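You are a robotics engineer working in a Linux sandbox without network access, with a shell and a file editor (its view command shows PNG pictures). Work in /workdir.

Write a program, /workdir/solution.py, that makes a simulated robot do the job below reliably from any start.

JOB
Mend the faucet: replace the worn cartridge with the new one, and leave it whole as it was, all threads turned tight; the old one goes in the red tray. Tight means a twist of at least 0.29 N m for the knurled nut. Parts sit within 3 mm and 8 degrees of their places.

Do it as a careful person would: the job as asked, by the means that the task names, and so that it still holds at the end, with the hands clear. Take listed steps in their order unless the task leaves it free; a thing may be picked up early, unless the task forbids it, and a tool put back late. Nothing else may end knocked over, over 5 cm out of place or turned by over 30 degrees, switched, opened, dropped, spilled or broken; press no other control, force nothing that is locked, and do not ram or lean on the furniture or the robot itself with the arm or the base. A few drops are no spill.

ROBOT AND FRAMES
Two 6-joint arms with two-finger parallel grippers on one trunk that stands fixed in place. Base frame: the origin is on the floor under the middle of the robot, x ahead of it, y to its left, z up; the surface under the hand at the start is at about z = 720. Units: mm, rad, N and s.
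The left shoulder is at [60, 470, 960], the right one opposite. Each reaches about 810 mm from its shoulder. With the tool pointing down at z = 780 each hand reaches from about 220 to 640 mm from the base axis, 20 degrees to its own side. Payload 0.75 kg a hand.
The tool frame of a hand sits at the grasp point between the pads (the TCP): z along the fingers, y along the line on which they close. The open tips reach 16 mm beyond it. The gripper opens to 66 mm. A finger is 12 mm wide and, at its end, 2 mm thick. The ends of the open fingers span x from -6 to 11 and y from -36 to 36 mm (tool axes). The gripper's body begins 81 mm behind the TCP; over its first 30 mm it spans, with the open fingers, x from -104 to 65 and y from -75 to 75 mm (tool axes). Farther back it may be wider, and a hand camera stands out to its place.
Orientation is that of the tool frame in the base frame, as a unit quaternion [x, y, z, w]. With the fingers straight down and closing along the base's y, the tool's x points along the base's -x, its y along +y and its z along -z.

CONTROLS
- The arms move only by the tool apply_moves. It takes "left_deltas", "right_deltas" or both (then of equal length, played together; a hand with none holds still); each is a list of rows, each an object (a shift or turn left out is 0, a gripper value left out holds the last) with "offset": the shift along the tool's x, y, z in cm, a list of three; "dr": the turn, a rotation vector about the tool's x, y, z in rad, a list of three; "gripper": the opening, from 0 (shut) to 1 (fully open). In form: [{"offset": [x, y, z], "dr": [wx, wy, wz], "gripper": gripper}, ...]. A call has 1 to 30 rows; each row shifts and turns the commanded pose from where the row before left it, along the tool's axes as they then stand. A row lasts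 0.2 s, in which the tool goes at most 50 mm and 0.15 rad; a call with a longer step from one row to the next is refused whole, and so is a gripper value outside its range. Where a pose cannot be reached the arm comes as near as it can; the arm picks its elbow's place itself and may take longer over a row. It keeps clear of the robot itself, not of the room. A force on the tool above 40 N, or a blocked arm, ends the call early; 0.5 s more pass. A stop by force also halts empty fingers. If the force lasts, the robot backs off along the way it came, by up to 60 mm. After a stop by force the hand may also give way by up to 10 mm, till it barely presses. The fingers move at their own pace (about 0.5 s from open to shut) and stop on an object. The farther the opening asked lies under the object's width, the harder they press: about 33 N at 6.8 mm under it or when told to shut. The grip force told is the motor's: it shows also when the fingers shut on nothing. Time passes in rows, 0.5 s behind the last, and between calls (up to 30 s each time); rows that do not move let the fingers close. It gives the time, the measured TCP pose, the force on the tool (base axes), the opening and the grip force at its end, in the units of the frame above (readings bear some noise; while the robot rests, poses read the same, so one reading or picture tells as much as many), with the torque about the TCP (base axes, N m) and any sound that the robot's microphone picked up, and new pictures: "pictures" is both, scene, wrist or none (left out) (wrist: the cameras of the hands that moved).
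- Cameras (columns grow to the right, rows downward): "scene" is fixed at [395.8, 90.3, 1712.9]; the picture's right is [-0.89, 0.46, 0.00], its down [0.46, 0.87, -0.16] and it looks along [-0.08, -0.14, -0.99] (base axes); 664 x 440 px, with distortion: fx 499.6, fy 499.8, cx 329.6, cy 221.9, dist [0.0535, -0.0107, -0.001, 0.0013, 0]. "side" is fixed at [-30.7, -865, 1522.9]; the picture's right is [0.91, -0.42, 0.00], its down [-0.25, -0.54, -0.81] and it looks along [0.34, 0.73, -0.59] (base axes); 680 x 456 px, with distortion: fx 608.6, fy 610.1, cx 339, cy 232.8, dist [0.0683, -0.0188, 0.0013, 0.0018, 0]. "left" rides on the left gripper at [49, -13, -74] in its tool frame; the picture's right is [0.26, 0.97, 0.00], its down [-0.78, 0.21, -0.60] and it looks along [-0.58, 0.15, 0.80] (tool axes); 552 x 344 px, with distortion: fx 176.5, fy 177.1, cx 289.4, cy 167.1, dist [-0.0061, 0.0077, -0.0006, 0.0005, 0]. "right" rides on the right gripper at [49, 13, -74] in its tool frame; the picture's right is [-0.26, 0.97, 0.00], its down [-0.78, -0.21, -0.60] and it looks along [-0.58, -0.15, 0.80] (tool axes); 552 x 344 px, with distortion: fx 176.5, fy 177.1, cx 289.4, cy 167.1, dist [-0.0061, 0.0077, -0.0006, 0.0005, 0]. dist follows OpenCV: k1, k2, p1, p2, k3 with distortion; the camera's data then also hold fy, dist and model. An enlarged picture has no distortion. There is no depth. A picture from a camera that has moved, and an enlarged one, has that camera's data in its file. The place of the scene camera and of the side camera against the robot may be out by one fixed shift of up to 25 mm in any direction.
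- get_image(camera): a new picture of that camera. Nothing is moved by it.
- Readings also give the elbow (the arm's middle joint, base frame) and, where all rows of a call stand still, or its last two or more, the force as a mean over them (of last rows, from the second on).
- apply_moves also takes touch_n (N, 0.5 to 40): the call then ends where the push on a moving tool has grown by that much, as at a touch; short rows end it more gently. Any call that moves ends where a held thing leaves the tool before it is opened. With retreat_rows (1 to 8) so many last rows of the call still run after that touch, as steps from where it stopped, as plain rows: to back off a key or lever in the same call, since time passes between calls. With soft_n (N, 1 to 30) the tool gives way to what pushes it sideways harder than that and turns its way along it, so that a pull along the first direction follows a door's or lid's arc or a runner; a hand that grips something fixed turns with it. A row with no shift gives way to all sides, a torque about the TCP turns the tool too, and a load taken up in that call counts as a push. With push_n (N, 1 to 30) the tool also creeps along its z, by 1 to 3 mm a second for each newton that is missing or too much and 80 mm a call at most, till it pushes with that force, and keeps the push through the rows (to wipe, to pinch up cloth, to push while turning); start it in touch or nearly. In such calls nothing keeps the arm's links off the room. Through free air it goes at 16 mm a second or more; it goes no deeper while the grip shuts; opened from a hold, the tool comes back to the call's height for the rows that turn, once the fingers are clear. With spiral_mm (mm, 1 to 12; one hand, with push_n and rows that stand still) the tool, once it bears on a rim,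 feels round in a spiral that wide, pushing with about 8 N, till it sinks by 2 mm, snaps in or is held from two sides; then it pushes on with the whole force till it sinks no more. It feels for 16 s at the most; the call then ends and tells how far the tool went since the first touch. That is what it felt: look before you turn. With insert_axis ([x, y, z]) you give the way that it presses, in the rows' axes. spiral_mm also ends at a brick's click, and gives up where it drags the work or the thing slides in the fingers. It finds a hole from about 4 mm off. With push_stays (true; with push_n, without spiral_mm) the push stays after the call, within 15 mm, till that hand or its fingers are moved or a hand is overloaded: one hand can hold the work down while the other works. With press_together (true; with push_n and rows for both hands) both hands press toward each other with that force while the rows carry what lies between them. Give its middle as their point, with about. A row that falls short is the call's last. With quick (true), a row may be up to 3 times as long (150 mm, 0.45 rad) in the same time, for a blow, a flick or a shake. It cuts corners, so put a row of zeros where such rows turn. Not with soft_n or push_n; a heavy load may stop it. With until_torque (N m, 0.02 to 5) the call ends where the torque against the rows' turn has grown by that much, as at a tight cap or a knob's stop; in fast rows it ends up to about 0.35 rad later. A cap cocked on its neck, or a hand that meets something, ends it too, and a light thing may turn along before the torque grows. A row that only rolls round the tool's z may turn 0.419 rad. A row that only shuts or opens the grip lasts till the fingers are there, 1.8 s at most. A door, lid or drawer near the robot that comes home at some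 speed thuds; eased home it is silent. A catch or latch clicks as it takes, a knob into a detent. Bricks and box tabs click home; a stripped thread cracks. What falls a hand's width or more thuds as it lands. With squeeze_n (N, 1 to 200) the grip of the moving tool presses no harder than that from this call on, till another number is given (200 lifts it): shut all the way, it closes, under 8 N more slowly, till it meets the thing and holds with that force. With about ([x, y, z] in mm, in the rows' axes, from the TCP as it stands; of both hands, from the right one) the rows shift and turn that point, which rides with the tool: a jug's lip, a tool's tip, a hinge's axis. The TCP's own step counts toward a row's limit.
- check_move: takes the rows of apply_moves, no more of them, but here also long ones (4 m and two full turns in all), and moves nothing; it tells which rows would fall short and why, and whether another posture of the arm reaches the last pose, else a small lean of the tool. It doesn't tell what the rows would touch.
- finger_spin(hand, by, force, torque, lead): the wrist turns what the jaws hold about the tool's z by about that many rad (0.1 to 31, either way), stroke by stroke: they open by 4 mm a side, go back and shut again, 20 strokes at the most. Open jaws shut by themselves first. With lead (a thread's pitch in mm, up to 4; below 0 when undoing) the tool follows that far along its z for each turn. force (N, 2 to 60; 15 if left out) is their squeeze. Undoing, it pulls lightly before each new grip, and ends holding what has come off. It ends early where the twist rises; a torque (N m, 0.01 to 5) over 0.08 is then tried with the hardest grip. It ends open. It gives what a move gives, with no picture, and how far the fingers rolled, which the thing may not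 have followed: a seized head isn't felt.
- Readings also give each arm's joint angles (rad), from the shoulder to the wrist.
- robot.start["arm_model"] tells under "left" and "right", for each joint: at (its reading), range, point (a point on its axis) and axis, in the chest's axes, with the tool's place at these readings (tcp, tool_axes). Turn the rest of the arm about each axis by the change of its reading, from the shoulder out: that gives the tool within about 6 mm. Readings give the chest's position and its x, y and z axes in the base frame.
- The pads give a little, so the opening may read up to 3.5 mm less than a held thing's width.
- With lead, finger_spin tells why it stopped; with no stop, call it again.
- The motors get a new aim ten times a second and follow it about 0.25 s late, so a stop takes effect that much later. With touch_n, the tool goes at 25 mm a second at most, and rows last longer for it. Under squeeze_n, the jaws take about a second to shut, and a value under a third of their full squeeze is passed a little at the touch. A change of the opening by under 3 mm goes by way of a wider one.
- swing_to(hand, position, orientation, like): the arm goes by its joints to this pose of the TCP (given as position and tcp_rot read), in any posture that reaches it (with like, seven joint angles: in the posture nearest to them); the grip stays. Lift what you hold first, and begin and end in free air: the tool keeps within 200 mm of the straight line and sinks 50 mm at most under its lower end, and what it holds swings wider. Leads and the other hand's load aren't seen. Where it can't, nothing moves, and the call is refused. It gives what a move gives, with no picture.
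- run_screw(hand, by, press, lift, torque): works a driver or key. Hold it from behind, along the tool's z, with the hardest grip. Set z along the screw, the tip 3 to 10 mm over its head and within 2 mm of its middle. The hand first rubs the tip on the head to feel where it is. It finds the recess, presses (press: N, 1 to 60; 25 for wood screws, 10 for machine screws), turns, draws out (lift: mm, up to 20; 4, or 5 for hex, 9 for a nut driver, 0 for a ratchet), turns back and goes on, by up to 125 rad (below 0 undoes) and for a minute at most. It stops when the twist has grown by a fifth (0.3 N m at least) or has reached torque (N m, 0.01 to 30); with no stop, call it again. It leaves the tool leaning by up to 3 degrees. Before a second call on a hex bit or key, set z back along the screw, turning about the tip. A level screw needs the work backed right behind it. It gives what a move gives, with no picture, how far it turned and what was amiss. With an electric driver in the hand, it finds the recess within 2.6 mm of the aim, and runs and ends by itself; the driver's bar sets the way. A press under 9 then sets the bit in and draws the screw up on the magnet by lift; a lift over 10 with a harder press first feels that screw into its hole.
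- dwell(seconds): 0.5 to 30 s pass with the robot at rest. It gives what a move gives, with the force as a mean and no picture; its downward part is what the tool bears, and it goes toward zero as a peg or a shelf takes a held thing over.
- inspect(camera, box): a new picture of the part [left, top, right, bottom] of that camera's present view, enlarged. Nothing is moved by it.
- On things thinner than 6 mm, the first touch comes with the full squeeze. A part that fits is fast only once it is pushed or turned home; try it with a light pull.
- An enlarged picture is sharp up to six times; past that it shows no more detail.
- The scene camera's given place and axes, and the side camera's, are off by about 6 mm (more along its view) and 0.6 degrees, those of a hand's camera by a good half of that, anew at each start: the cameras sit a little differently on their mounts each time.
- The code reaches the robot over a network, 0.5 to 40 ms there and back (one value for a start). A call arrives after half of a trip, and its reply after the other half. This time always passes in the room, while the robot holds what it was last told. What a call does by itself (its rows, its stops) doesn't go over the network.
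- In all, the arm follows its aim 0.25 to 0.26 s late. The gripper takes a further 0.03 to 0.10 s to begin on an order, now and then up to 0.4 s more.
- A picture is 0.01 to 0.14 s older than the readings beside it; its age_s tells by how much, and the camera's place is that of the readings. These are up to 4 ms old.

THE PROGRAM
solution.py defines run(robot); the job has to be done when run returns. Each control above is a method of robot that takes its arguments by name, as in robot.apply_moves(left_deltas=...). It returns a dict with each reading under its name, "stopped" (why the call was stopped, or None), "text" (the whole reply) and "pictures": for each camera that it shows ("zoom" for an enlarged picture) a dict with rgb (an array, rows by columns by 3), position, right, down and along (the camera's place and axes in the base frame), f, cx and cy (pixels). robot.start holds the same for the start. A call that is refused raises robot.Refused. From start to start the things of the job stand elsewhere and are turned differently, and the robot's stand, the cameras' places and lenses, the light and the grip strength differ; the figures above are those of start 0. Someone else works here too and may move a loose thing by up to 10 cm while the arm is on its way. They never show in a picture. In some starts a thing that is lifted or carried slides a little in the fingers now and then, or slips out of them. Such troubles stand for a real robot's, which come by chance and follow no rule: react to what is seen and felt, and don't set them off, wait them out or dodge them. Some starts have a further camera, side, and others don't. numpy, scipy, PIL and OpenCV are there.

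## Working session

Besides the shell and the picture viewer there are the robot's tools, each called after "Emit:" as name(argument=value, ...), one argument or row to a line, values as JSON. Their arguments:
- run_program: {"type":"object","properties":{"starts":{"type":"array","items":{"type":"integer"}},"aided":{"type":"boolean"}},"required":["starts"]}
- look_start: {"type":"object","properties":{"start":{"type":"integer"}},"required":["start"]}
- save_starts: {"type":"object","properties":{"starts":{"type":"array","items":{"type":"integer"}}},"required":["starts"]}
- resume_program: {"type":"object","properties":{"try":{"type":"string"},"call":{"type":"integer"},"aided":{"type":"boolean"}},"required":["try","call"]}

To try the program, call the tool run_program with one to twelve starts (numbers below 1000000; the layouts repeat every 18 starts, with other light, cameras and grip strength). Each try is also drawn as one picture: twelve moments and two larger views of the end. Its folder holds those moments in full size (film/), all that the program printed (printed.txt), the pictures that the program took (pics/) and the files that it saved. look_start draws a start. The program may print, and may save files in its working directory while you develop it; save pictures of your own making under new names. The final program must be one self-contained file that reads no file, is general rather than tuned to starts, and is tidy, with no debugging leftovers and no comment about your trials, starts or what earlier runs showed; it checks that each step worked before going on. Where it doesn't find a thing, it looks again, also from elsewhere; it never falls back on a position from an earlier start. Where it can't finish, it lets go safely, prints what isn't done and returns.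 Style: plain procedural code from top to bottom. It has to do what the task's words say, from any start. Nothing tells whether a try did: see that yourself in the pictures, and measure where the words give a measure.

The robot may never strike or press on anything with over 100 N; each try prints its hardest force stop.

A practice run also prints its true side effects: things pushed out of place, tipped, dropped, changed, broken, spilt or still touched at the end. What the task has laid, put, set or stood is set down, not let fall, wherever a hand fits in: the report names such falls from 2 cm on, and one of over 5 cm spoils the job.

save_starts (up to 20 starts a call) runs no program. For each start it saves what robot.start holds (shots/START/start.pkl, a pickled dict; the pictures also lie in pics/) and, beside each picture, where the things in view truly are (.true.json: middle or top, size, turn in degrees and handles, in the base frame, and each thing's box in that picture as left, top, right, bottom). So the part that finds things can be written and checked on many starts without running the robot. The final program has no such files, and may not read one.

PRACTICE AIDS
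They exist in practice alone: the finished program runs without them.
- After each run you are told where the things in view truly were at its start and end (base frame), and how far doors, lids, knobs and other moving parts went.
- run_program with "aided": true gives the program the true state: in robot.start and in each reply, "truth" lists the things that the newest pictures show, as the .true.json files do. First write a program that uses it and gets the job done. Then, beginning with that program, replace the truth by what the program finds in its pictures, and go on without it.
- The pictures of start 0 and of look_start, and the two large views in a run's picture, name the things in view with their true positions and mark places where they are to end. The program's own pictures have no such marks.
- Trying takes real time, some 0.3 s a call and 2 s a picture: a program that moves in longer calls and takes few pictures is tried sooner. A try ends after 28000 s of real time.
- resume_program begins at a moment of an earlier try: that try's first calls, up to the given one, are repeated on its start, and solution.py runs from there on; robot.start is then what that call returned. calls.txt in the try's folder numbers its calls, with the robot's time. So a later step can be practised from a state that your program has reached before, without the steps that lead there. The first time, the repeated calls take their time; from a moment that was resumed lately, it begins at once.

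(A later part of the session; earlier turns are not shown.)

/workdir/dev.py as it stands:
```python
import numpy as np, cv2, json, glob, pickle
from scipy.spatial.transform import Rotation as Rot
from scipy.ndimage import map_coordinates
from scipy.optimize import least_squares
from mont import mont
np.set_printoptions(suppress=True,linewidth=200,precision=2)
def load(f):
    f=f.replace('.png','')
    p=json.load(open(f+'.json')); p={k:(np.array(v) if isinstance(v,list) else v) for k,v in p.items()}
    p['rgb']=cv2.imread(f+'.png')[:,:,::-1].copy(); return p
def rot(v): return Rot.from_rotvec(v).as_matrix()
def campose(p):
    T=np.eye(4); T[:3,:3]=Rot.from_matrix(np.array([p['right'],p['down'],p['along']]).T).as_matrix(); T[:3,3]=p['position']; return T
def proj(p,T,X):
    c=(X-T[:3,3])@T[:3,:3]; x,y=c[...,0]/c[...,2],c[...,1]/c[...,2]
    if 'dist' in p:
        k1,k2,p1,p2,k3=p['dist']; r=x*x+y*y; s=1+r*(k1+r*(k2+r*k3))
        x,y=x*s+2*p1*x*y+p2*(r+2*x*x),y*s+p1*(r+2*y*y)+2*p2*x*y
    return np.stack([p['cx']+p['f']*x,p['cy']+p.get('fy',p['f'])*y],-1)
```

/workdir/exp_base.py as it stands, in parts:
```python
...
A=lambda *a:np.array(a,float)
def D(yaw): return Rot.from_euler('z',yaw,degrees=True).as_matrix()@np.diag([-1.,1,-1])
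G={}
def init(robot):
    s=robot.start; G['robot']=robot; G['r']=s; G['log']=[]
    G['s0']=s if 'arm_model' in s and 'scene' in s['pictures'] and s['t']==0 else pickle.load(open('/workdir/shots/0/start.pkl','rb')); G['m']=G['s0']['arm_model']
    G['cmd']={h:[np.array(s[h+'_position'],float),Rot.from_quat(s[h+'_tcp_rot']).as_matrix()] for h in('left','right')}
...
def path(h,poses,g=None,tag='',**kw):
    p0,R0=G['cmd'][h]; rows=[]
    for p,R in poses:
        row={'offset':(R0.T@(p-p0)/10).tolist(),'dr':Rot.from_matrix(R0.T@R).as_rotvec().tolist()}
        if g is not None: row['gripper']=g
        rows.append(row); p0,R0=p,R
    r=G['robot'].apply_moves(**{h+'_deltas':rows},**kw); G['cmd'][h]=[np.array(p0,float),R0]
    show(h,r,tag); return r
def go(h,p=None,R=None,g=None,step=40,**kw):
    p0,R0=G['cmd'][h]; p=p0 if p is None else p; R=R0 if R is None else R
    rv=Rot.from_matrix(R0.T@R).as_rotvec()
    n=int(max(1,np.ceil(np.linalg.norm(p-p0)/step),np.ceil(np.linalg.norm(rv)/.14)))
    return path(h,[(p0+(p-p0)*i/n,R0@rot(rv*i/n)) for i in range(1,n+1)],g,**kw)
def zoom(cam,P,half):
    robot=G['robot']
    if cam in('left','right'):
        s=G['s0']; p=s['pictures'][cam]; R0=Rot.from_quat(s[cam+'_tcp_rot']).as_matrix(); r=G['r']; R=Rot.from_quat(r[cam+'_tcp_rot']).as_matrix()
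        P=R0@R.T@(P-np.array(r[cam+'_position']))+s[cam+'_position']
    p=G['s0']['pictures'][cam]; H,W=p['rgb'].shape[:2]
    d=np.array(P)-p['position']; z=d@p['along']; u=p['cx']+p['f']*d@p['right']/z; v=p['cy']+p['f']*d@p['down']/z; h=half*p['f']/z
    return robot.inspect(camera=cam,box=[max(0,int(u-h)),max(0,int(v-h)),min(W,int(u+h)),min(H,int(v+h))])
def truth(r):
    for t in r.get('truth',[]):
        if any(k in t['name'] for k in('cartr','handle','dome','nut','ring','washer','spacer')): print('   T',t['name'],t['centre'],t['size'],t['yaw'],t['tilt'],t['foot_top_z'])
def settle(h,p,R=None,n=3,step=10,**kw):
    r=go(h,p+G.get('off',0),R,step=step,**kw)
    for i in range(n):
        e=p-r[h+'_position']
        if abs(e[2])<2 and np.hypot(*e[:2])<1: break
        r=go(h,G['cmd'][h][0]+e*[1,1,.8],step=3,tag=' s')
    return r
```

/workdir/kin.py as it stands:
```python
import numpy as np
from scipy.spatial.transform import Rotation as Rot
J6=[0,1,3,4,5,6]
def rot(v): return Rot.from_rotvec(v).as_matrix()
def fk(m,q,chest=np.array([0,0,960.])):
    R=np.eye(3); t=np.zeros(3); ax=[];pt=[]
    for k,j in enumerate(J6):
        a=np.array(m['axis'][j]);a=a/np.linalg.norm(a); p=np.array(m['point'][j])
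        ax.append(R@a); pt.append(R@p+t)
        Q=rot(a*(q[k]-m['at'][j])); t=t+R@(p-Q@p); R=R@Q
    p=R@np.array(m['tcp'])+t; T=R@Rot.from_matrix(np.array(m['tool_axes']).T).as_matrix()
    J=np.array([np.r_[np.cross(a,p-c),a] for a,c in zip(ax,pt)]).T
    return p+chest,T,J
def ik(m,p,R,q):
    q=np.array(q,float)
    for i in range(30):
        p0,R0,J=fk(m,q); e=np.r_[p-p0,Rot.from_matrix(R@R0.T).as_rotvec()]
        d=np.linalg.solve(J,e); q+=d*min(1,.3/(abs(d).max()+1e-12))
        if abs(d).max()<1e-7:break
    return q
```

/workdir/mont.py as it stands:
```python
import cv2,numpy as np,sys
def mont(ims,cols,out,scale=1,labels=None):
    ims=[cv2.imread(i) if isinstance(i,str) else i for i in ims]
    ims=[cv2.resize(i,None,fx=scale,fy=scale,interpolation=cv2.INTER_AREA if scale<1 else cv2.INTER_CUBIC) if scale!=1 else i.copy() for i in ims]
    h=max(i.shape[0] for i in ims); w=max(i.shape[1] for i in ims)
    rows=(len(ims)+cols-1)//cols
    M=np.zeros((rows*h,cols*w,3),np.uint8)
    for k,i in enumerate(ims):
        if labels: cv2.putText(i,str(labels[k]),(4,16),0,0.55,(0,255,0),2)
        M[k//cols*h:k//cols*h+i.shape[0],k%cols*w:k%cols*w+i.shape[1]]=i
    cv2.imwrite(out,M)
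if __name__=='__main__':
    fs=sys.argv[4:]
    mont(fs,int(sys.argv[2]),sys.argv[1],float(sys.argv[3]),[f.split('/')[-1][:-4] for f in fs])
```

Emit:
resume_program(
  try="006_start0",
  call=59,
  aided=true,
)

```text
start 0: the program ran to its end; ended at 139 s after 29 calls; force stops 0; side effects: none; picture: runs/007_start0/film.png
truly, at the start (base frame, mm): new cartridge middle [328.0, -149.0, 758.0], turned -115.0 degrees; faucet handle middle [445.0, -52.0, 862.0], turned -90.0 degrees; dome cover middle [445.0, -86.0, 826.0], turned -90.0 degrees; scrap top [351.0, 254.0, 724.0], turned -74.0 degrees; white tray middle [371.0, -336.0, 728.0], turned -87.0 degrees; spare faucet middle [445.0, -30.0, 770.0], turned -90.0 degrees; red tray middle [351.0, 254.0, 728.0], turned -74.0 degrees; faucet leaflet middle [693.0, -21.0, 853.0], turned -79.0 degrees
truly, at the end (base frame, mm): new cartridge middle [328.0, -149.0, 758.0], turned -115.0 degrees; pressure ring middle [444.0, -88.0, 828.0], turned -91.0 degrees; faucet handle middle [489.0, -206.0, 737.0], turned -91.0 degrees; knurled nut middle [444.0, -88.0, 824.0], turned 10.0 degrees; dome cover middle [408.0, -220.0, 739.0], turned -90.0 degrees; worn cartridge middle [443.0, -88.0, 824.0], turned -91.0 degrees; scrap top [351.0, 254.0, 724.0], turned -74.0 degrees; spare faucet middle [445.0, -32.0, 770.0], turned -91.0 degrees; faucet leaflet middle [693.0, -21.0, 853.0], turned -79.0 degrees; white tray middle [371.0, -336.0, 728.0], turned -87.0 degrees; red tray middle [351.0, 254.0, 728.0], turned -74.0 degrees; side rail middle [440.0, 561.0, 742.0], turned 0.0 degrees; side rail middle [440.0, 615.0, 742.0], turned 0.0 degrees; post cap middle [305.0, 682.0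, 737.0], turned -90.0 degrees; post cap middle [353.0, 682.0, 737.0], turned -90.0 degrees
-1.   0. ] dq [  4  -7 -13 -10   4   5] F [4 6 5] [-0.26, 0.19, -0.06] 66.1 0.1  
 s 65.6 [444.6 -91.4 827.1] e [1.9 1.3 3.6] [-0.1 -0.6 -0.1] dq [  3   0 -11 -10   5   6] F [ 8 10  4] [-0.3, 0.21, -0.03] 66.1 0.1  
 s 66.4 [445.1 -89.8 829.3] e [ 0.9 -0.9  0.3] [-0.3 -0.4 -0.1] dq [  2  -3   6 -10  -6   4] F [-10  -9   0] [0.21, -0.28, -0.03] 66.1 0.0  
 s 67.3 [446.1 -87.6 832.5] e [-0.2 -3.4 -0.5] [-0.4 -0.3 -0.1] dq [ 0 -8 17 -8 -8  3] F [-17 -17  -2] [0.17, -0.27, 0.04] 66.1 0.0  
   T new cartridge [328.0, -149.0, 758.0] [35.0, 38.0, 76.0] -115.0 0 [720.0, 796.0]
   T pressure ring [444.0, -88.0, 828.0] [34.0, 34.0, 12.0] -91.0 0 [822.0, 834.0]
   T faucet handle [489.0, -206.0, 737.0] [111.0, 44.0, 35.0] -91.0 0 [720.0, 755.0]
   T knurled nut [444.0, -88.0, 824.0] [45.0, 45.0, 28.0] -90.0 0 [810.0, 838.0]
   T dome cover [408.0, -220.0, 739.0] [49.0, 49.0, 39.0] -90.0 0 [720.0, 759.0]
   T worn cartridge [443.0, -88.0, 824.0] [35.0, 38.0, 76.0] -91.0 0 [786.0, 862.0]
t: 139.3
left_position: [297.2, 331.2, 1011.3]
left_tcp_rot: [-0.002, 1.0, -0.005, 0.0]
left_contact_force: [1.0, -1.0, 1.0]
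left_mean force: [1.83, -1.17, 0.82]
left_wrist_torque: [0.06, 0.07, 0.01]
left_width: 66.1
left_grip_force: 0.0
left_joint angles: [0.524, -0.265, 0.0, 2.018, 0.009, 1.384, 0.525]
left_elbow: [42.0, 480.9, 1265.1]
right_position: [448.1, -90.0, 798.7]
right_tcp_rot: [0.937, 0.349, -0.012, 0.021]
right_contact_force: [2.0, 2.2, 0.6]
right_mean force: [1.68, 1.71, 0.49]
right_wrist_torque: [-0.14, 0.15, -0.01]
right_width: 66.1
right_grip_force: 0.0
right_joint angles: [0.785, 0.887, 0.0, 1.045, -0.03, 1.248, -3.06]
right_elbow: [251.2, -279.0, 1103.9]
chest position: [0.1, -0.2, 959.9]
chest axes: [[1.0, 0.0, 0.0], [0.0, 1.0, 0.0], [0.0, 0.0, 1.0]]
fingers rolled: -1.798
strokes: 5
 139.3 [446.1 -87.6 832.5] e [  2.   -2.4 -33.8] [  1.    4.6 127.5] dq [    1    53    20   -21   -67 -2217] F [2 2 1] [-0.14, 0.15, -0.01] 66.1 0.0  [('fingers rolled', -1.798), ('strokes', 5)]
   T new cartridge [328.0, -149.0, 758.0] [35.0, 38.0, 76.0] -115.0 0 [720.0, 796.0]
   T pressure ring [444.0, -88.0, 828.0] [34.0, 34.0, 12.0] -91.0 0 [822.0, 834.0]
   T faucet handle [489.0, -206.0, 737.0] [111.0, 44.0, 35.0] -91.0 0 [720.0, 755.0]
   T knurled nut [444.0, -88.0, 824.0] [45.0, 45.0, 28.0] 10.0 0 [810.0, 838.0]
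   T dome cover [408.0, -220.0, 739.0] [49.0, 49.0, 39.0] -90.0 0 [720.0, 759.0]
   T worn cartridge [443.0, -88.0, 824.0] [35.0, 38.0, 76.0] -91.0 0 [786.0, 862.0]
```

```bash
cd /workdir; cat > zs.py <<'E'
from dev import *
import sys
d=sorted(glob.glob('runs/*'))[-1] if len(sys.argv)<2 else sys.argv[1]
fs=sorted(glob.glob(d+'/pics/*zoom.png'))
if len(sys.argv)>2: fs=eval('fs['+sys.argv[2]+']')
ims=[cv2.imread(f) for f in fs]; ims=[cv2.resize(i[:,(i.shape[1]-i.shape[0])//2:][:,:i.shape[0]],(300,300),interpolation=cv2.INTER_AREA) for i in ims]
mont(ims,6,'v/a.png',1,[f[-12:-9] for f in fs])
E
d=$(ls -d runs/* | tail -1); cat $d/printed.txt | tr -s ' ' | grep -v 'new cart\|^left\|^ s \|handle\|chest' | head -40; python3 zs.py
```

```text
 47.2 [447. -88. 930.] e [ -2.9 -2.9 -23.3] [-1.8 1.4 -0.1] dq [ 2 26 31 -5 -19 4] F [-2 -2 -9] [0.25, -0.14, -0.02] 48.3 32.9 
 48.7 [ 410. -220. 900.] e [-0.3 1.6 -5.1] [-0.6 0.8 -0.1] dq [ 6 20 -12 -2 12 6] F [15 13 -1] [-0.01, 0.25, -0.06] 48.3 33.3 
 53.0 [ 410. -220. 765.] e [4.5 2.1 7.5] [ 0.7 -1. 0.2] dq [ -1 -14 -6 -2 -2 -3] F [4 3 5] [-0.14, 0.3, -0.06] 48.3 32.7 
 56.0 [ 405.5 -222.1 739. ] e [4. 1.7 9.4] [ 0.6 -0.9 0. ] dq [ -2 -21 -2 -3 5 0] F [ 0 0 12] [-0.27, 0.56, -0.09] 48.3 33.2 
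 56.9 [ 405.5 -222.1 739. ] e [2.2 0.6 4.7] [ 0.2 -0.4 0.1] dq [ -2 -10 -2 -3 5 0] F [-10 -7 5] [0.22, -0.3, 0.05] 66.1 0.0 
 58.4 [ 410. -220. 930.] e [ -1.4 -3.7 -13.9] [-1.1 1.2 -0.1] dq [ -3 22 16 -4 -12 1] F [-2 -1 -8] [0.12, -0.21, -0.03] 66.1 0.0 
 60.0 [447. -88.5 893.5] e [ 1.5 -6.3 2. ] [-0.2 -0.5 0. ] dq [ -6 -23 34 -10 -17 -5] F [-19 -19 -3] [0.1, -0.24, 0.03] 66.1 0.0 
 T pressure ring [444.0, -88.0, 828.0] [34.0, 34.0, 12.0] -91.0 0 [822.0, 834.0]
 T knurled nut [444.0, -88.0, 824.0] [45.0, 45.0, 28.0] -90.0 0 [810.0, 838.0]
 T dome cover [408.0, -220.0, 739.0] [49.0, 49.0, 39.0] -90.0 0 [720.0, 759.0]
 T worn cartridge [443.0, -88.0, 824.0] [35.0, 38.0, 76.0] -91.0 0 [786.0, 862.0]
 64.5 [447. -88.5 833.5] e [2.4 2.9 8. ] [ 0.3 -1. 0. ] dq [ 4 -7 -13 -10 4 5] F [4 6 5] [-0.26, 0.19, -0.06] 66.1 0.1 
 T pressure ring [444.0, -88.0, 828.0] [34.0, 34.0, 12.0] -91.0 0 [822.0, 834.0]
 T knurled nut [444.0, -88.0, 824.0] [45.0, 45.0, 28.0] -90.0 0 [810.0, 838.0]
 T dome cover [408.0, -220.0, 739.0] [49.0, 49.0, 39.0] -90.0 0 [720.0, 759.0]
 T worn cartridge [443.0, -88.0, 824.0] [35.0, 38.0, 76.0] -91.0 0 [786.0, 862.0]
t: 139.3
right_position: [448.1, -90.0, 798.7]
right_tcp_rot: [0.937, 0.349, -0.012, 0.021]
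right_contact_force: [2.0, 2.2, 0.6]
right_mean force: [1.68, 1.71, 0.49]
right_wrist_torque: [-0.14, 0.15, -0.01]
right_width: 66.1
right_grip_force: 0.0
right_joint angles: [0.785, 0.887, 0.0, 1.045, -0.03, 1.248, -3.06]
right_elbow: [251.2, -279.0, 1103.9]
fingers rolled: -1.798
strokes: 5
 139.3 [446.1 -87.6 832.5] e [ 2. -2.4 -33.8] [ 1. 4.6 127.5] dq [ 1 53 20 -21 -67 -2217] F [2 2 1] [-0.14, 0.15, -0.01] 66.1 0.0 [('fingers rolled', -1.798), ('strokes', 5)]
 T pressure ring [444.0, -88.0, 828.0] [34.0, 34.0, 12.0] -91.0 0 [822.0, 834.0]
 T knurled nut [444.0, -88.0, 824.0] [45.0, 45.0, 28.0] 10.0 0 [810.0, 838.0]
 T dome cover [408.0, -220.0, 739.0] [49.0, 49.0, 39.0] -90.0 0 [720.0, 759.0]
 T worn cartridge [443.0, -88.0, 824.0] [35.0, 38.0, 76.0] -91.0 0 [786.0, 862.0]
```

View /workdir/v/a.png

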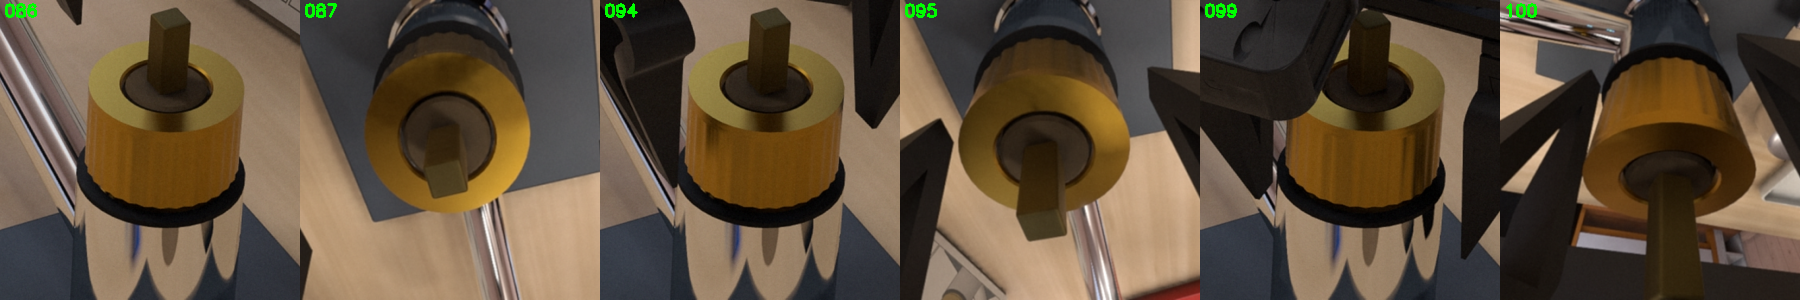

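```bash
cd /workdir; grep -n spin runs/007_start0/calls.txt; cat kin.py exp_base.py > solution.py; cat >> solution.py <<'E'
def run(robot):
    robot.start.update(robot.dwell(seconds=.5))
    init(robot); h='right'
    Q=rot(np.radians([1.6,-1.,-3.3])).T; R=Q@D(90)
    G['cmd'][h]=[A(446.1,-87.6,832.5),R]
    F=A(447,-88.5,3.5); Z=A(0,0,1)
    def look(z):
        for c in('side','right'): r=zoom(c,A(445,-86,z),45)
        truth(robot.get_image(camera='side'))
    def turn(a,b,step=15,**kw):
        n=int(np.ceil(abs(b-a)/step)); p=G['cmd'][h][0]
        return path(h,[(p,Q@D(a+(b-a)*i/n)) for i in range(1,n+1)],tag='turn',**kw)
    turn(90,-120)
    for k in range(4):
        go(h,g=0)
        if k==0:
            for a in range(-120,-90,5): turn(a,a+5)
        else: turn(-120,-90)
        turn(-90,60); turn(60,200); look(830)
        go(h,g=.9); turn(200,-120,22)
E
```

```text
85:85 139.3 s finger_spin
```

Emit:
resume_program(
  try="007_start0",
  call=84,
  aided=true,
)

```text
start 0: the program ran to its end; ended at 123 s after 43 calls; force stops 0; side effects: none; picture: runs/008_start0/film.png
truly, at the start (base frame, mm): new cartridge middle [328.0, -149.0, 758.0], turned -115.0 degrees; faucet handle middle [445.0, -52.0, 862.0], turned -90.0 degrees; dome cover middle [445.0, -86.0, 826.0], turned -90.0 degrees; scrap top [351.0, 254.0, 724.0], turned -74.0 degrees; white tray middle [371.0, -336.0, 728.0], turned -87.0 degrees; spare faucet middle [445.0, -30.0, 770.0], turned -90.0 degrees; red tray middle [351.0, 254.0, 728.0], turned -74.0 degrees; faucet leaflet middle [693.0, -21.0, 853.0], turned -79.0 degrees
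truly, at the end (base frame, mm): new cartridge middle [328.0, -149.0, 758.0], turned -115.0 degrees; pressure ring middle [444.0, -88.0, 828.0], turned -90.0 degrees; faucet handle middle [489.0, -206.0, 737.0], turned -91.0 degrees; knurled nut middle [444.0, -88.0, 828.0], turned 91.0 degrees; dome cover middle [408.0, -220.0, 739.0], turned -90.0 degrees; worn cartridge middle [443.0, -88.0, 824.0], turned -91.0 degrees; scrap top [351.0, 254.0, 724.0], turned -74.0 degrees; spare faucet middle [445.0, -32.0, 770.0], turned -91.0 degrees; faucet leaflet middle [693.0, -21.0, 853.0], turned -79.0 degrees; white tray middle [371.0, -336.0, 728.0], turned -87.0 degrees; red tray middle [351.0, 254.0, 728.0], turned -74.0 degrees; side rail middle [440.0, 561.0, 742.0], turned 0.0 degrees; side rail middle [440.0, 615.0, 742.0], turned 0.0 degrees; post cap middle [305.0, 682.0, 737.0], turned -90.0 degrees; post cap middle [353.0, 682.0, 737.0], turned -90.0 degrees
42, -0.2, 0.01] 44.1 32.6  
turn 101.5 [446.1 -87.6 832.5] e [-0.4 -1.4  0.1] [-0.5 -0.  -0.2] dq [ 1  0  1 -8  5  8] F [-16 -15   0] [0.05, -0.39, -0.04] 44.1 33.0  
turn 104.0 [446.1 -87.6 832.5] e [-0.9 -5.4 -0.2] [-1.2  0.4 -0.8] dq [ -2  -1   3 -12  18  15] F [-1 -1  6] [-0.52, 0.15, -0.05] 44.1 32.6  
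turn 106.6 [446.1 -87.6 832.5] e [ 1.4 -3.3 -0.2] [-0.5 -0.1 -0.8] dq [-4 -1  3 -8  5 14] F [10  9  6] [-0.4, 0.17, -0.09] 44.1 32.4  
   T new cartridge [328.0, -149.0, 758.0] [35.0, 38.0, 76.0] -115.0 0 [720.0, 796.0]
   T pressure ring [444.0, -88.0, 828.0] [34.0, 34.0, 12.0] -90.0 0 [822.0, 834.0]
   T faucet handle [489.0, -206.0, 737.0] [111.0, 44.0, 35.0] -91.0 0 [720.0, 755.0]
   T knurled nut [444.0, -88.0, 828.0] [45.0, 45.0, 28.0] 134.0 0 [814.0, 842.0]
   T dome cover [408.0, -220.0, 739.0] [49.0, 49.0, 39.0] -90.0 0 [720.0, 759.0]
   T worn cartridge [443.0, -88.0, 824.0] [35.0, 38.0, 76.0] -91.0 0 [786.0, 862.0]
 107.5 [446.1 -87.6 832.5] e [ 1.7 -2.8 -0.4] [-0.4 -0.2 -0.4] dq [-2 -1  3 -8  1  9] F [3 2 2] [-0.23, 0.27, -0.05] 59.3 0.1  
turn 111.0 [446.1 -87.6 832.5] e [ 1.5 -2.1 -0.7] [-0.3 -0.2  0.9] dq [ -2   0   5  -8  -2 -14] F [7 6 3] [-0.27, 0.26, 0.03] 59.3 0.1  
 112.5 [446.1 -87.6 832.5] e [ 1.  -1.7 -0.8] [-0.3 -0.2  0.2] dq [-2  0  5 -6 -2 -3] F [3 3 1] [0.25, 0.27, 0.03] 44.1 32.9  
turn 113.6 [446.1 -87.6 832.5] e [-0.2 -1.  -0.8] [-0.4 -0.1 -0.4] dq [ 1  0  5 -8  0 11] F [4 4 5] [-0.16, 0.03, -0.11] 44.1 32.8  
turn 116.1 [446.1 -87.6 832.5] e [-0.8 -5.8 -0.7] [-1.2  0.5 -0.8] dq [-4  0  5 -8 17 13] F [ 0 -1  6] [-0.48, 0.36, -0.07] 44.1 32.8  
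turn 118.6 [446.1 -87.6 832.5] e [ 2.2 -2.8 -0.6] [-0.4 -0.3 -0.4] dq [-4  0  3 -8 -1  7] F [4 3 0] [-0.29, 0.17, 0.03] 44.1 32.5  
   T new cartridge [328.0, -149.0, 758.0] [35.0, 38.0, 76.0] -115.0 0 [720.0, 796.0]
   T pressure ring [444.0, -88.0, 828.0] [34.0, 34.0, 12.0] -90.0 0 [822.0, 834.0]
   T faucet handle [489.0, -206.0, 737.0] [111.0, 44.0, 35.0] -91.0 0 [720.0, 755.0]
   T knurled nut [444.0, -87.0, 829.0] [45.0, 45.0, 28.0] 91.0 2 [814.0, 844.0]
   T dome cover [408.0, -220.0, 739.0] [49.0, 49.0, 39.0] -90.0 0 [720.0, 759.0]
   T worn cartridge [443.0, -88.0, 824.0] [35.0, 38.0, 76.0] -91.0 0 [786.0, 862.0]
 119.6 [446.1 -87.6 832.5] e [ 1.4 -2.3 -0.1] [-0.5 -0.2  0. ] dq [-2  0  1 -8  3  2] F [-12 -12  -1] [0.25, -0.11, -0.02] 59.3 0.0  
turn 123.3 [446.1 -87.6 832.5] e [ 1.4 -1.3 -0.8] [-0.3 -0.2  0.3] dq [-2  0  1 -8 -2 -5] F [0 0 0] [0.26, -0.13, -0.01] 59.3 0.0
```

```bash
cd /workdir; d=$(ls -d runs/* | tail -1); cat $d/printed.txt | tr -s ' ' | grep -v 'cart\|^left\|^ s \|handle\|chest\|dome\|ring' | sed 's/\[446.1 -87.6 832.5\]//' | head -22; python3 zs.py
```

```text
turn 71.7  e [ 0.4 -2. 1.2] [-0.3 -0.2 0.5] dq [ 0 -7 10 -8 -1 -7] F [-6 -5 2] [-0.31, 0.22, 0.03] 66.1 0.0 
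 73.1  e [ 0.6 -2. 1.4] [-0.4 -0.3 0.1] dq [ 0 -5 6 -9 1 0] F [-18 -20 1] [0.45, -0.1, -0.01] 44.5 33.1 
turn 73.8  e [ 0.7 -1.5 1.3] [-0.2 -0.3 -1.1] dq [-2 -5 6 -6 -1 19] F [-10 -10 1] [0.17, -0.06, -0.23] 44.1 32.1 
turn 74.5  e [ 0.5 -1.4 1.5] [-0.3 -0.4 -0.7] dq [ 0 -5 5 -8 -1 13] F [-10 -10 2] [0.34, -0.2, -0.15] 44.1 32.4 
turn 75.3  e [ 0.3 -1.3 1.5] [-0.3 -0.3 -0.6] dq [ 0 -5 5 -8 0 13] F [-13 -13 1] [0.28, -0.21, -0.09] 44.1 32.1 
turn 76.0  e [ 0.1 -1.2 1.5] [-0.4 -0.2 -0.2] dq [ 0 -5 3 -6 2 5] F [-21 -19 1] [0.11, -0.69, -0.06] 44.1 31.8 
turn 76.8  e [ 0. -1.1 1.3] [-0.4 -0.2 -0.6] dq [ 1 -3 3 -8 4 15] F [-8 -6 3] [-0.06, -0.09, -0.14] 44.1 32.4 
turn 77.5  e [-0.1 -1. 1.2] [-0.3 -0.2 -0.3] dq [ 0 -5 5 -6 2 8] F [3 5 7] [-0.24, -0.08, -0.07] 44.1 32.3 
turn 80.0  e [-0.8 -5.4 1.3] [-1.3 0.2 -0.7] dq [ -2 -3 5 -14 18 16] F [-16 -17 4] [-0.2, 0.01, -0.12] 44.1 31.8 
turn 82.5  e [ 1.5 -3.2 1. ] [-0.5 -0.2 -1. ] dq [-4 -3 3 -8 5 19] F [ 0 -1 7] [-0.38, 0.28, -0.1] 44.1 32.6 
 T knurled nut [444.0, -88.0, 825.0] [45.0, 45.0, 28.0] -137.0 0 [811.0, 839.0]
 83.5  e [ 1.7 -2.2 1.1] [-0.4 -0.4 -0.3] dq [-2 -3 3 -8 1 7] F [-6 -6 3] [-0.2, 0.27, -0.06] 59.3 0.0 
turn 87.1  e [ 0.9 -1.5 0.4] [-0.1 -0.3 0.3] dq [-2 -3 6 -6 -4 -5] F [2 1 2] [0.04, 0.11, 0.03] 59.3 0.1 
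 88.6  e [ 0.8 -1.4 0.3] [-0.2 -0.3 0. ] dq [ 0 -3 6 -8 -4 0] F [0 0 2] [0.18, 0.09, -0.03] 44.1 32.8 
turn 89.5  e [-0.3 -1. 0.1] [-0.3 -0.2 -0.9] dq [ 1 -3 6 -6 -2 18] F [0 1 4] [0.14, -0.45, -0.04] 44.1 33.2 
turn 92.0  e [-1.2 -5.7 -0.2] [-1.2 0.4 -0.8] dq [ -2 -3 8 -10 15 15] F [2 0 8] [-0.43, 0.18, -0.07] 44.1 33.0 
turn 94.5  e [ 1.7 -3.3 -0.1] [-0.5 -0.3 -0.8] dq [ -4 -3 6 -10 -1 14] F [-13 -13 -3] [-0.07, -0.13, -0.06] 44.1 32.7 
 T knurled nut [444.0, -88.0, 826.0] [45.0, 45.0, 28.0] 179.0 0 [812.0, 840.0]
 95.5  e [ 0.9 -2.4 0.2] [-0.2 -0.2 -0.2] dq [-2 -3 6 -5 -1 4] F [ 0 -1 2] [-0.25, 0.09, -0.03] 59.3 0.0 
turn 99.0  e [ 1.4 -2.2 0.1] [-0.3 -0.2 0.6] dq [ -2 -3 6 -8 -2 -12] F [1 0 1] [-0.14, 0.2, -0.04] 59.3 0.1 
 100.4  e [ 0.7 -1.9 0.1] [-0.3 -0.1 0.2] dq [-2 -1 5 -6 -1 -3] F [-15 -15 -1] [0.42, -0.2, 0.01] 44.1 32.6 
turn 101.5  e [-0.4 -1.4 0.1] [-0.5 -0. -0.2] dq [ 1 0 1 -8 5 8] F [-16 -15 0] [0.05, -0.39, -0.04] 44.1 33.0 
```

View /workdir/v/a.png

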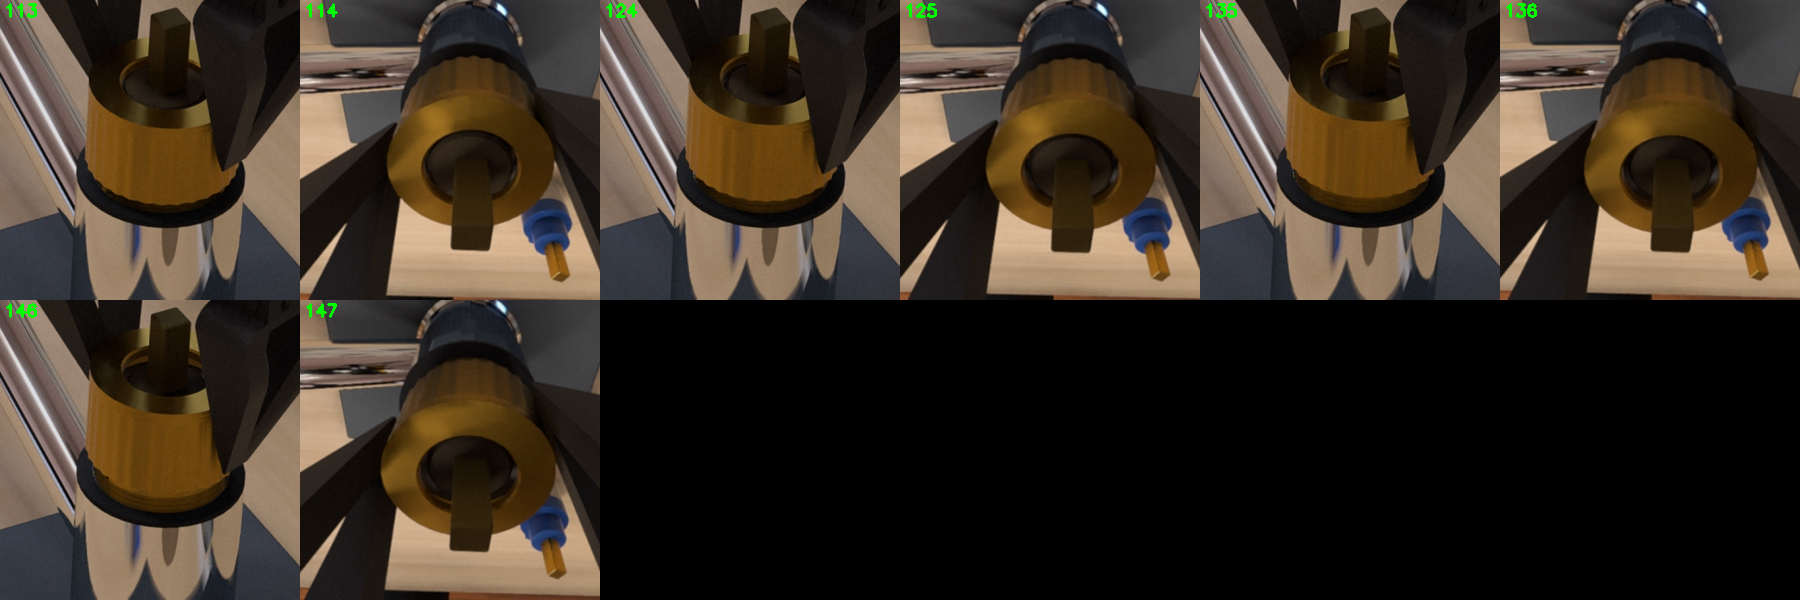

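```bash
cd /workdir; tail -1 runs/008_start0/calls.txt; cat kin.py exp_base.py > solution.py; cat >> solution.py <<'E'
def run(robot):
    robot.start.update(robot.dwell(seconds=.5))
    init(robot); h='right'
    Q=rot(np.radians([1.6,-1.,-3.3])).T; R=Q@D(90)
    G['cmd'][h]=[A(446.1,-87.6,832.5),Q@D(-120)]
    F=A(447,-90,3.5); Z=A(0,0,1)
    def look(z):
        for c in('side','right'): r=zoom(c,A(445,-86,z),45)
        robot.inspect(camera='right',box=[130,0,430,187])
        truth(robot.get_image(camera='side'))
    def turn(a,b,step=15,**kw):
        n=int(np.ceil(abs(b-a)/step)); p=G['cmd'][h][0]
        return path(h,[(p,Q@D(a+(b-a)*i/n)) for i in range(1,n+1)],tag='turn',**kw)
    def put(x,y,z):
        go(h,A(447,-88,940)); settle(h,A(x,y,900),step=30,n=0); settle(h,A(x,y,z+15),step=30)
        go(h,G['cmd'][h][0]-Z*20,step=3); go(h,g=1); go(h,A(x,y,830)); robot.inspect(camera='right',box=[130,0,430,187]); go(h,A(x,y,930))
    turn(-120,90); go(h,g=0); go(h,G['cmd'][h][0]+Z*80,step=4); look(840)
    put(400,-160-130,745)
    settle(h,F+Z*890,step=30); look(830)
    settle(h,F+Z*840); go(h,g=0); look(830)
    go(h,G['cmd'][h][0]+Z*70,step=4); look(840)
    put(480,-300,740)
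    settle(h,F+Z*890,step=30); look(830)
    turn(90,0); look(830)
    settle(h,F+Z*855); go(h,g=0); look(830)
    go(h,G['cmd'][h][0]+Z*70,step=4); look(840)
    put(300,-60,792)
    settle(h,F+Z*870,step=30); look(820)
    go(h,A(350,-300,1000)); zoom('scene',A(445,-86,810),40); zoom('scene',A(420,-186,740),200)
E
```

```text
127 123.3 s apply_moves
```

Emit:
resume_program(
  try="008_start0",
  call=127,
  aided=true,
)

```text
start 0: the program ran to its end; ended at 203 s after 97 calls; force stops 0; side effects: none; picture: runs/009_start0/film.png
truly, at the start (base frame, mm): new cartridge middle [328.0, -149.0, 758.0], turned -115.0 degrees; faucet handle middle [445.0, -52.0, 862.0], turned -90.0 degrees; dome cover middle [445.0, -86.0, 826.0], turned -90.0 degrees; scrap top [351.0, 254.0, 724.0], turned -74.0 degrees; white tray middle [371.0, -336.0, 728.0], turned -87.0 degrees; spare faucet middle [445.0, -30.0, 770.0], turned -90.0 degrees; red tray middle [351.0, 254.0, 728.0], turned -74.0 degrees; faucet leaflet middle [693.0, -21.0, 853.0], turned -79.0 degrees
truly, at the end (base frame, mm): new cartridge middle [328.0, -149.0, 758.0], turned -115.0 degrees; pressure ring middle [477.0, -301.0, 726.0], turned -88.0 degrees; faucet handle middle [489.0, -206.0, 737.0], turned -91.0 degrees; knurled nut middle [387.0, -295.0, 744.0], turned 90.0 degrees; dome cover middle [408.0, -220.0, 739.0], turned -90.0 degrees; worn cartridge middle [295.0, -54.0, 758.0], turned -90.0 degrees; scrap top [351.0, 254.0, 724.0], turned -74.0 degrees; white tray middle [357.0, -337.0, 728.0], turned -87.0 degrees; red tray middle [351.0, 254.0, 728.0], turned -74.0 degrees; spare faucet middle [445.0, -32.0, 770.0], turned -91.0 degrees; side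 rail middle [440.0, 561.0, 742.0], turned 0.0 degrees; side rail middle [440.0, 615.0, 742.0], turned 0.0 degrees; tea packet middle [430.0, -640.0, 731.0], turned -82.0 degrees; post cap middle [305.0, 682.0, 737.0], turned -90.0 degrees; post cap middle [353.0, 682.0, 737.0], turned -90.0 degrees
22.8] [-2.   1.5 -0.1] dq [-2 34 17 -8 -7  1] F [ -2  -3 -10] [0.17, -0.32, 0.0] 8.0 32.9  
 187.5 [300. -60. 900.] e [  3.8  -2.5 -13.8] [-1.8  0.2  0. ] dq [ -4  35 -10 -13   4  -1] F [12 20 -2] [-0.31, 0.06, 0.06] 8.0 32.8  
 188.8 [300. -60. 807.] e [5.3 3.1 9. ] [ 0.4 -0.9  0.1] dq [ -1  -8 -21 -13  15   4] F [3 5 4] [-0.28, 0.14, 0.04] 8.0 33.1  
 s 190.2 [294.7 -63.1 799.8] e [4.5 1.6 5. ] [ 0.1 -0.9  0. ] dq [ -2  -3 -14 -13   8   5] F [4 6 4] [-0.3, 0.18, 0.06] 8.0 33.0  
 s 190.9 [295.5 -61.6 801.6] e [3.6 0.  3. ] [ 0.  -0.9  0. ] dq [ -3  -4  -4 -13   0   4] F [-3 -5  1] [0.29, -0.21, 0.05] 8.0 32.8  
 s 191.6 [296.4 -60.  803.5] e [ 2.  -2.1  1.7] [-0.3 -0.6  0. ] dq [ -1  -6   5 -13   0   6] F [ -8 -17   1] [0.3, -0.22, 0.11] 8.0 33.6  
 193.5 [296.4 -60.  783.5] e [ 4.1  1.8 12.7] [ 0.5 -1.1  0. ] dq [ -1 -25  -3 -13  10   6] F [-5 -8 14] [-0.45, 0.46, 0.0] 8.0 32.3  
 194.6 [296.4 -60.  783.5] e [ 3.1 -0.3  3.5] [-0.2 -0.7  0. ] dq [ -1  -5  -3 -13   5   6] F [-4 -6  5] [-0.27, 0.16, 0.02] 65.7 0.0  
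 195.5 [300. -60. 830.] e [ -2.9  -4.1 -18.4] [-2.3  0.5  0. ] dq [  6  41  -1 -13  -2  13] F [-2 -3 -8] [0.21, -0.19, -0.05] 65.7 0.1  
 196.7 [300. -60. 930.] e [ -3.   -3.7 -19.8] [-2.3  0.4 -0.1] dq [  6  29  22 -13 -13  12] F [-1 -3 -9] [0.22, -0.2, 0.02] 65.7 0.2  
 198.4 [447.  -90.  873.5] e [-4.6 -1.   3.4] [-0.2 -0.3 -0.1] dq [  6 -22  29  -6  -9   9] F [-19 -18  -2] [0.32, -0.17, -0.02] 65.7 0.1  
 s 199.3 [451.6 -89.  870.8] e [-3.1  1.3  2.9] [-0.1 -0.3  0. ] dq [  7 -10   9  -6   0   8] F [-21 -21  -3] [0.31, -0.17, -0.06] 65.7 0.1  
 s 200.0 [450.1 -91.3 870.6] e [-1.5  3.4  2.4] [-0.1 -0.3  0. ] dq [  8   2 -12  -6   9   9] F [ 9 10  6] [-0.2, 0.3, -0.09] 65.7 0.0  
 s 200.7 [448.5 -93.4 871. ] e [-1.4  3.8 -1.4] [-0.5  0.   0. ] dq [  9  14 -22  -6  13  10] F [11 13  3] [-0.21, 0.28, -0.05] 65.7 0.0  
   T new cartridge [328.0, -149.0, 758.0] [35.0, 38.0, 76.0] -115.0 0 [720.0, 796.0]
   T pressure ring [477.0, -301.0, 726.0] [34.0, 34.0, 12.0] -88.0 0 [720.0, 732.0]
   T faucet handle [489.0, -206.0, 737.0] [111.0, 44.0, 35.0] -91.0 0 [720.0, 755.0]
   T knurled nut [387.0, -295.0, 744.0] [45.0, 45.0, 28.0] 90.0 17 [724.0, 764.0]
   T dome cover [408.0, -220.0, 739.0] [49.0, 49.0, 39.0] -90.0 0 [720.0, 759.0]
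   T worn cartridge [295.0, -54.0, 758.0] [35.0, 38.0, 76.0] -90.0 0 [720.0, 796.0]
 202.7 [ 350. -300. 1000.] e [ 3.8  6.4 -5.1] [-0.1  0.3  0. ] dq [ 10  28 -16   0  -7  10] F [12  8  2] [0.28, -0.25, -0.05] 65.7 0.0
```

```bash
cd /workdir; d=$(ls -d runs/* | tail -1); cat $d/printed.txt | tr -s ' ' | grep 'heard\|stop\| 3[0-9]\.[0-9] *$' | grep -v '^ s' | cut -c1-150| sed 's/dq.*F/F/' | head -22; python3 zs.py
```

```text
 129.0 [446.1 -87.6 832.5] e [ 0.2 -2.2 -1.5] [-0.6 0. 0. ] F [ 0 -3 2] [-0.06, 0.19, -0.02] 44.1 33.0 
 133.6 [446.1 -87.6 912.5] e [ -2.4 -4.5 -23.1] [-2.2 1.5 -0.1] F [ -3 -3 -10] [0.26, -0.19, -0.03] 44.1 32.6 
 134.3 [447. -88. 940.] e [ -2.2 -2.7 -23.1] [-2. 1.4 -0.1] F [ -2 -2 -10] [0.2, -0.14, -0.02] 44.1 32.9 
 136.5 [ 400. -290. 900.] e [-0.4 0.2 -6.4] [-0.5 0.9 -0.1] F [16 9 -3] [-0.1, 0.35, -0.08] 44.1 33.1 
 138.0 [ 400. -290. 760.] e [4.5 2.3 5.8] [ 0.5 -0.8 -0.1] F [4 1 5] [-0.05, 0.3, -0.04] 44.1 32.8 
 142.4 [ 397.3 -291. 736. ] e [ 2.1 0.2 11.1] [ 0.3 -0.7 -0.1] F [-14 -8 20] [-0.14, 0.58, -0.07] 44.1 32.8 
 153.9 [445.7 -91.1 836.6] e [0.5 0.2 5.6] [ 0.1 -0.8 0.1] F [-3 -3 3] [-0.02, -0.11, 0.04] 33.8 33.0 
 158.1 [445.7 -91.1 906.6] e [ -3.5 -3.5 -22.3] [-2. 1.5 0. ] F [-3 -2 -9] [0.19, -0.27, -0.02] 33.8 33.0 
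 159.0 [447. -88. 940.] e [ -1.3 -3. -19. ] [-1.8 1.2 -0.1] F [-4 -4 -9] [0.16, -0.26, 0.0] 33.8 32.8 
 161.1 [ 480. -300. 900.] e [ 1.3 3.9 -11.5] [-0.4 1.4 0. ] F [20 9 -2] [-0.03, 0.32, -0.07] 33.8 32.4 
 162.6 [ 480. -300. 755.] e [3.1 2.8 7.4] [ 0.6 -0.7 0. ] F [5 2 4] [-0.05, 0.31, -0.05] 33.8 32.9 
 166.3 [ 476.4 -304.8 728. ] e [2.2 3.4 8.2] [ 0.5 -0.3 0. ] F [-8 -2 10] [-0.2, 0.38, -0.02] 33.8 32.6 
 180.9 [448.7 -89.7 861.5] e [-0.5 -0.6 0.8] [-0.5 -0.2 0. ] F [5 4 6] [-0.29, 0.42, 0.0] 8.0 32.8 
 185.0 [448.7 -89.7 931.5] e [ -2.3 -2.3 -23.2] [-2. 1.5 -0.1] F [ -2 -2 -10] [0.17, -0.31, -0.01] 8.0 32.8 
 185.8 [447. -88. 940.] e [ -0.5 -4. -22.8] [-2. 1.5 -0.1] F [ -2 -3 -10] [0.17, -0.32, 0.0] 8.0 32.9 
 187.5 [300. -60. 900.] e [ 3.8 -2.5 -13.8] [-1.8 0.2 0. ] F [12 20 -2] [-0.31, 0.06, 0.06] 8.0 32.8 
 188.8 [300. -60. 807.] e [5.3 3.1 9. ] [ 0.4 -0.9 0.1] F [3 5 4] [-0.28, 0.14, 0.04] 8.0 33.1 
 193.5 [296.4 -60. 783.5] e [ 4.1 1.8 12.7] [ 0.5 -1.1 0. ] F [-5 -8 14] [-0.45, 0.46, 0.0] 8.0 32.3 
```

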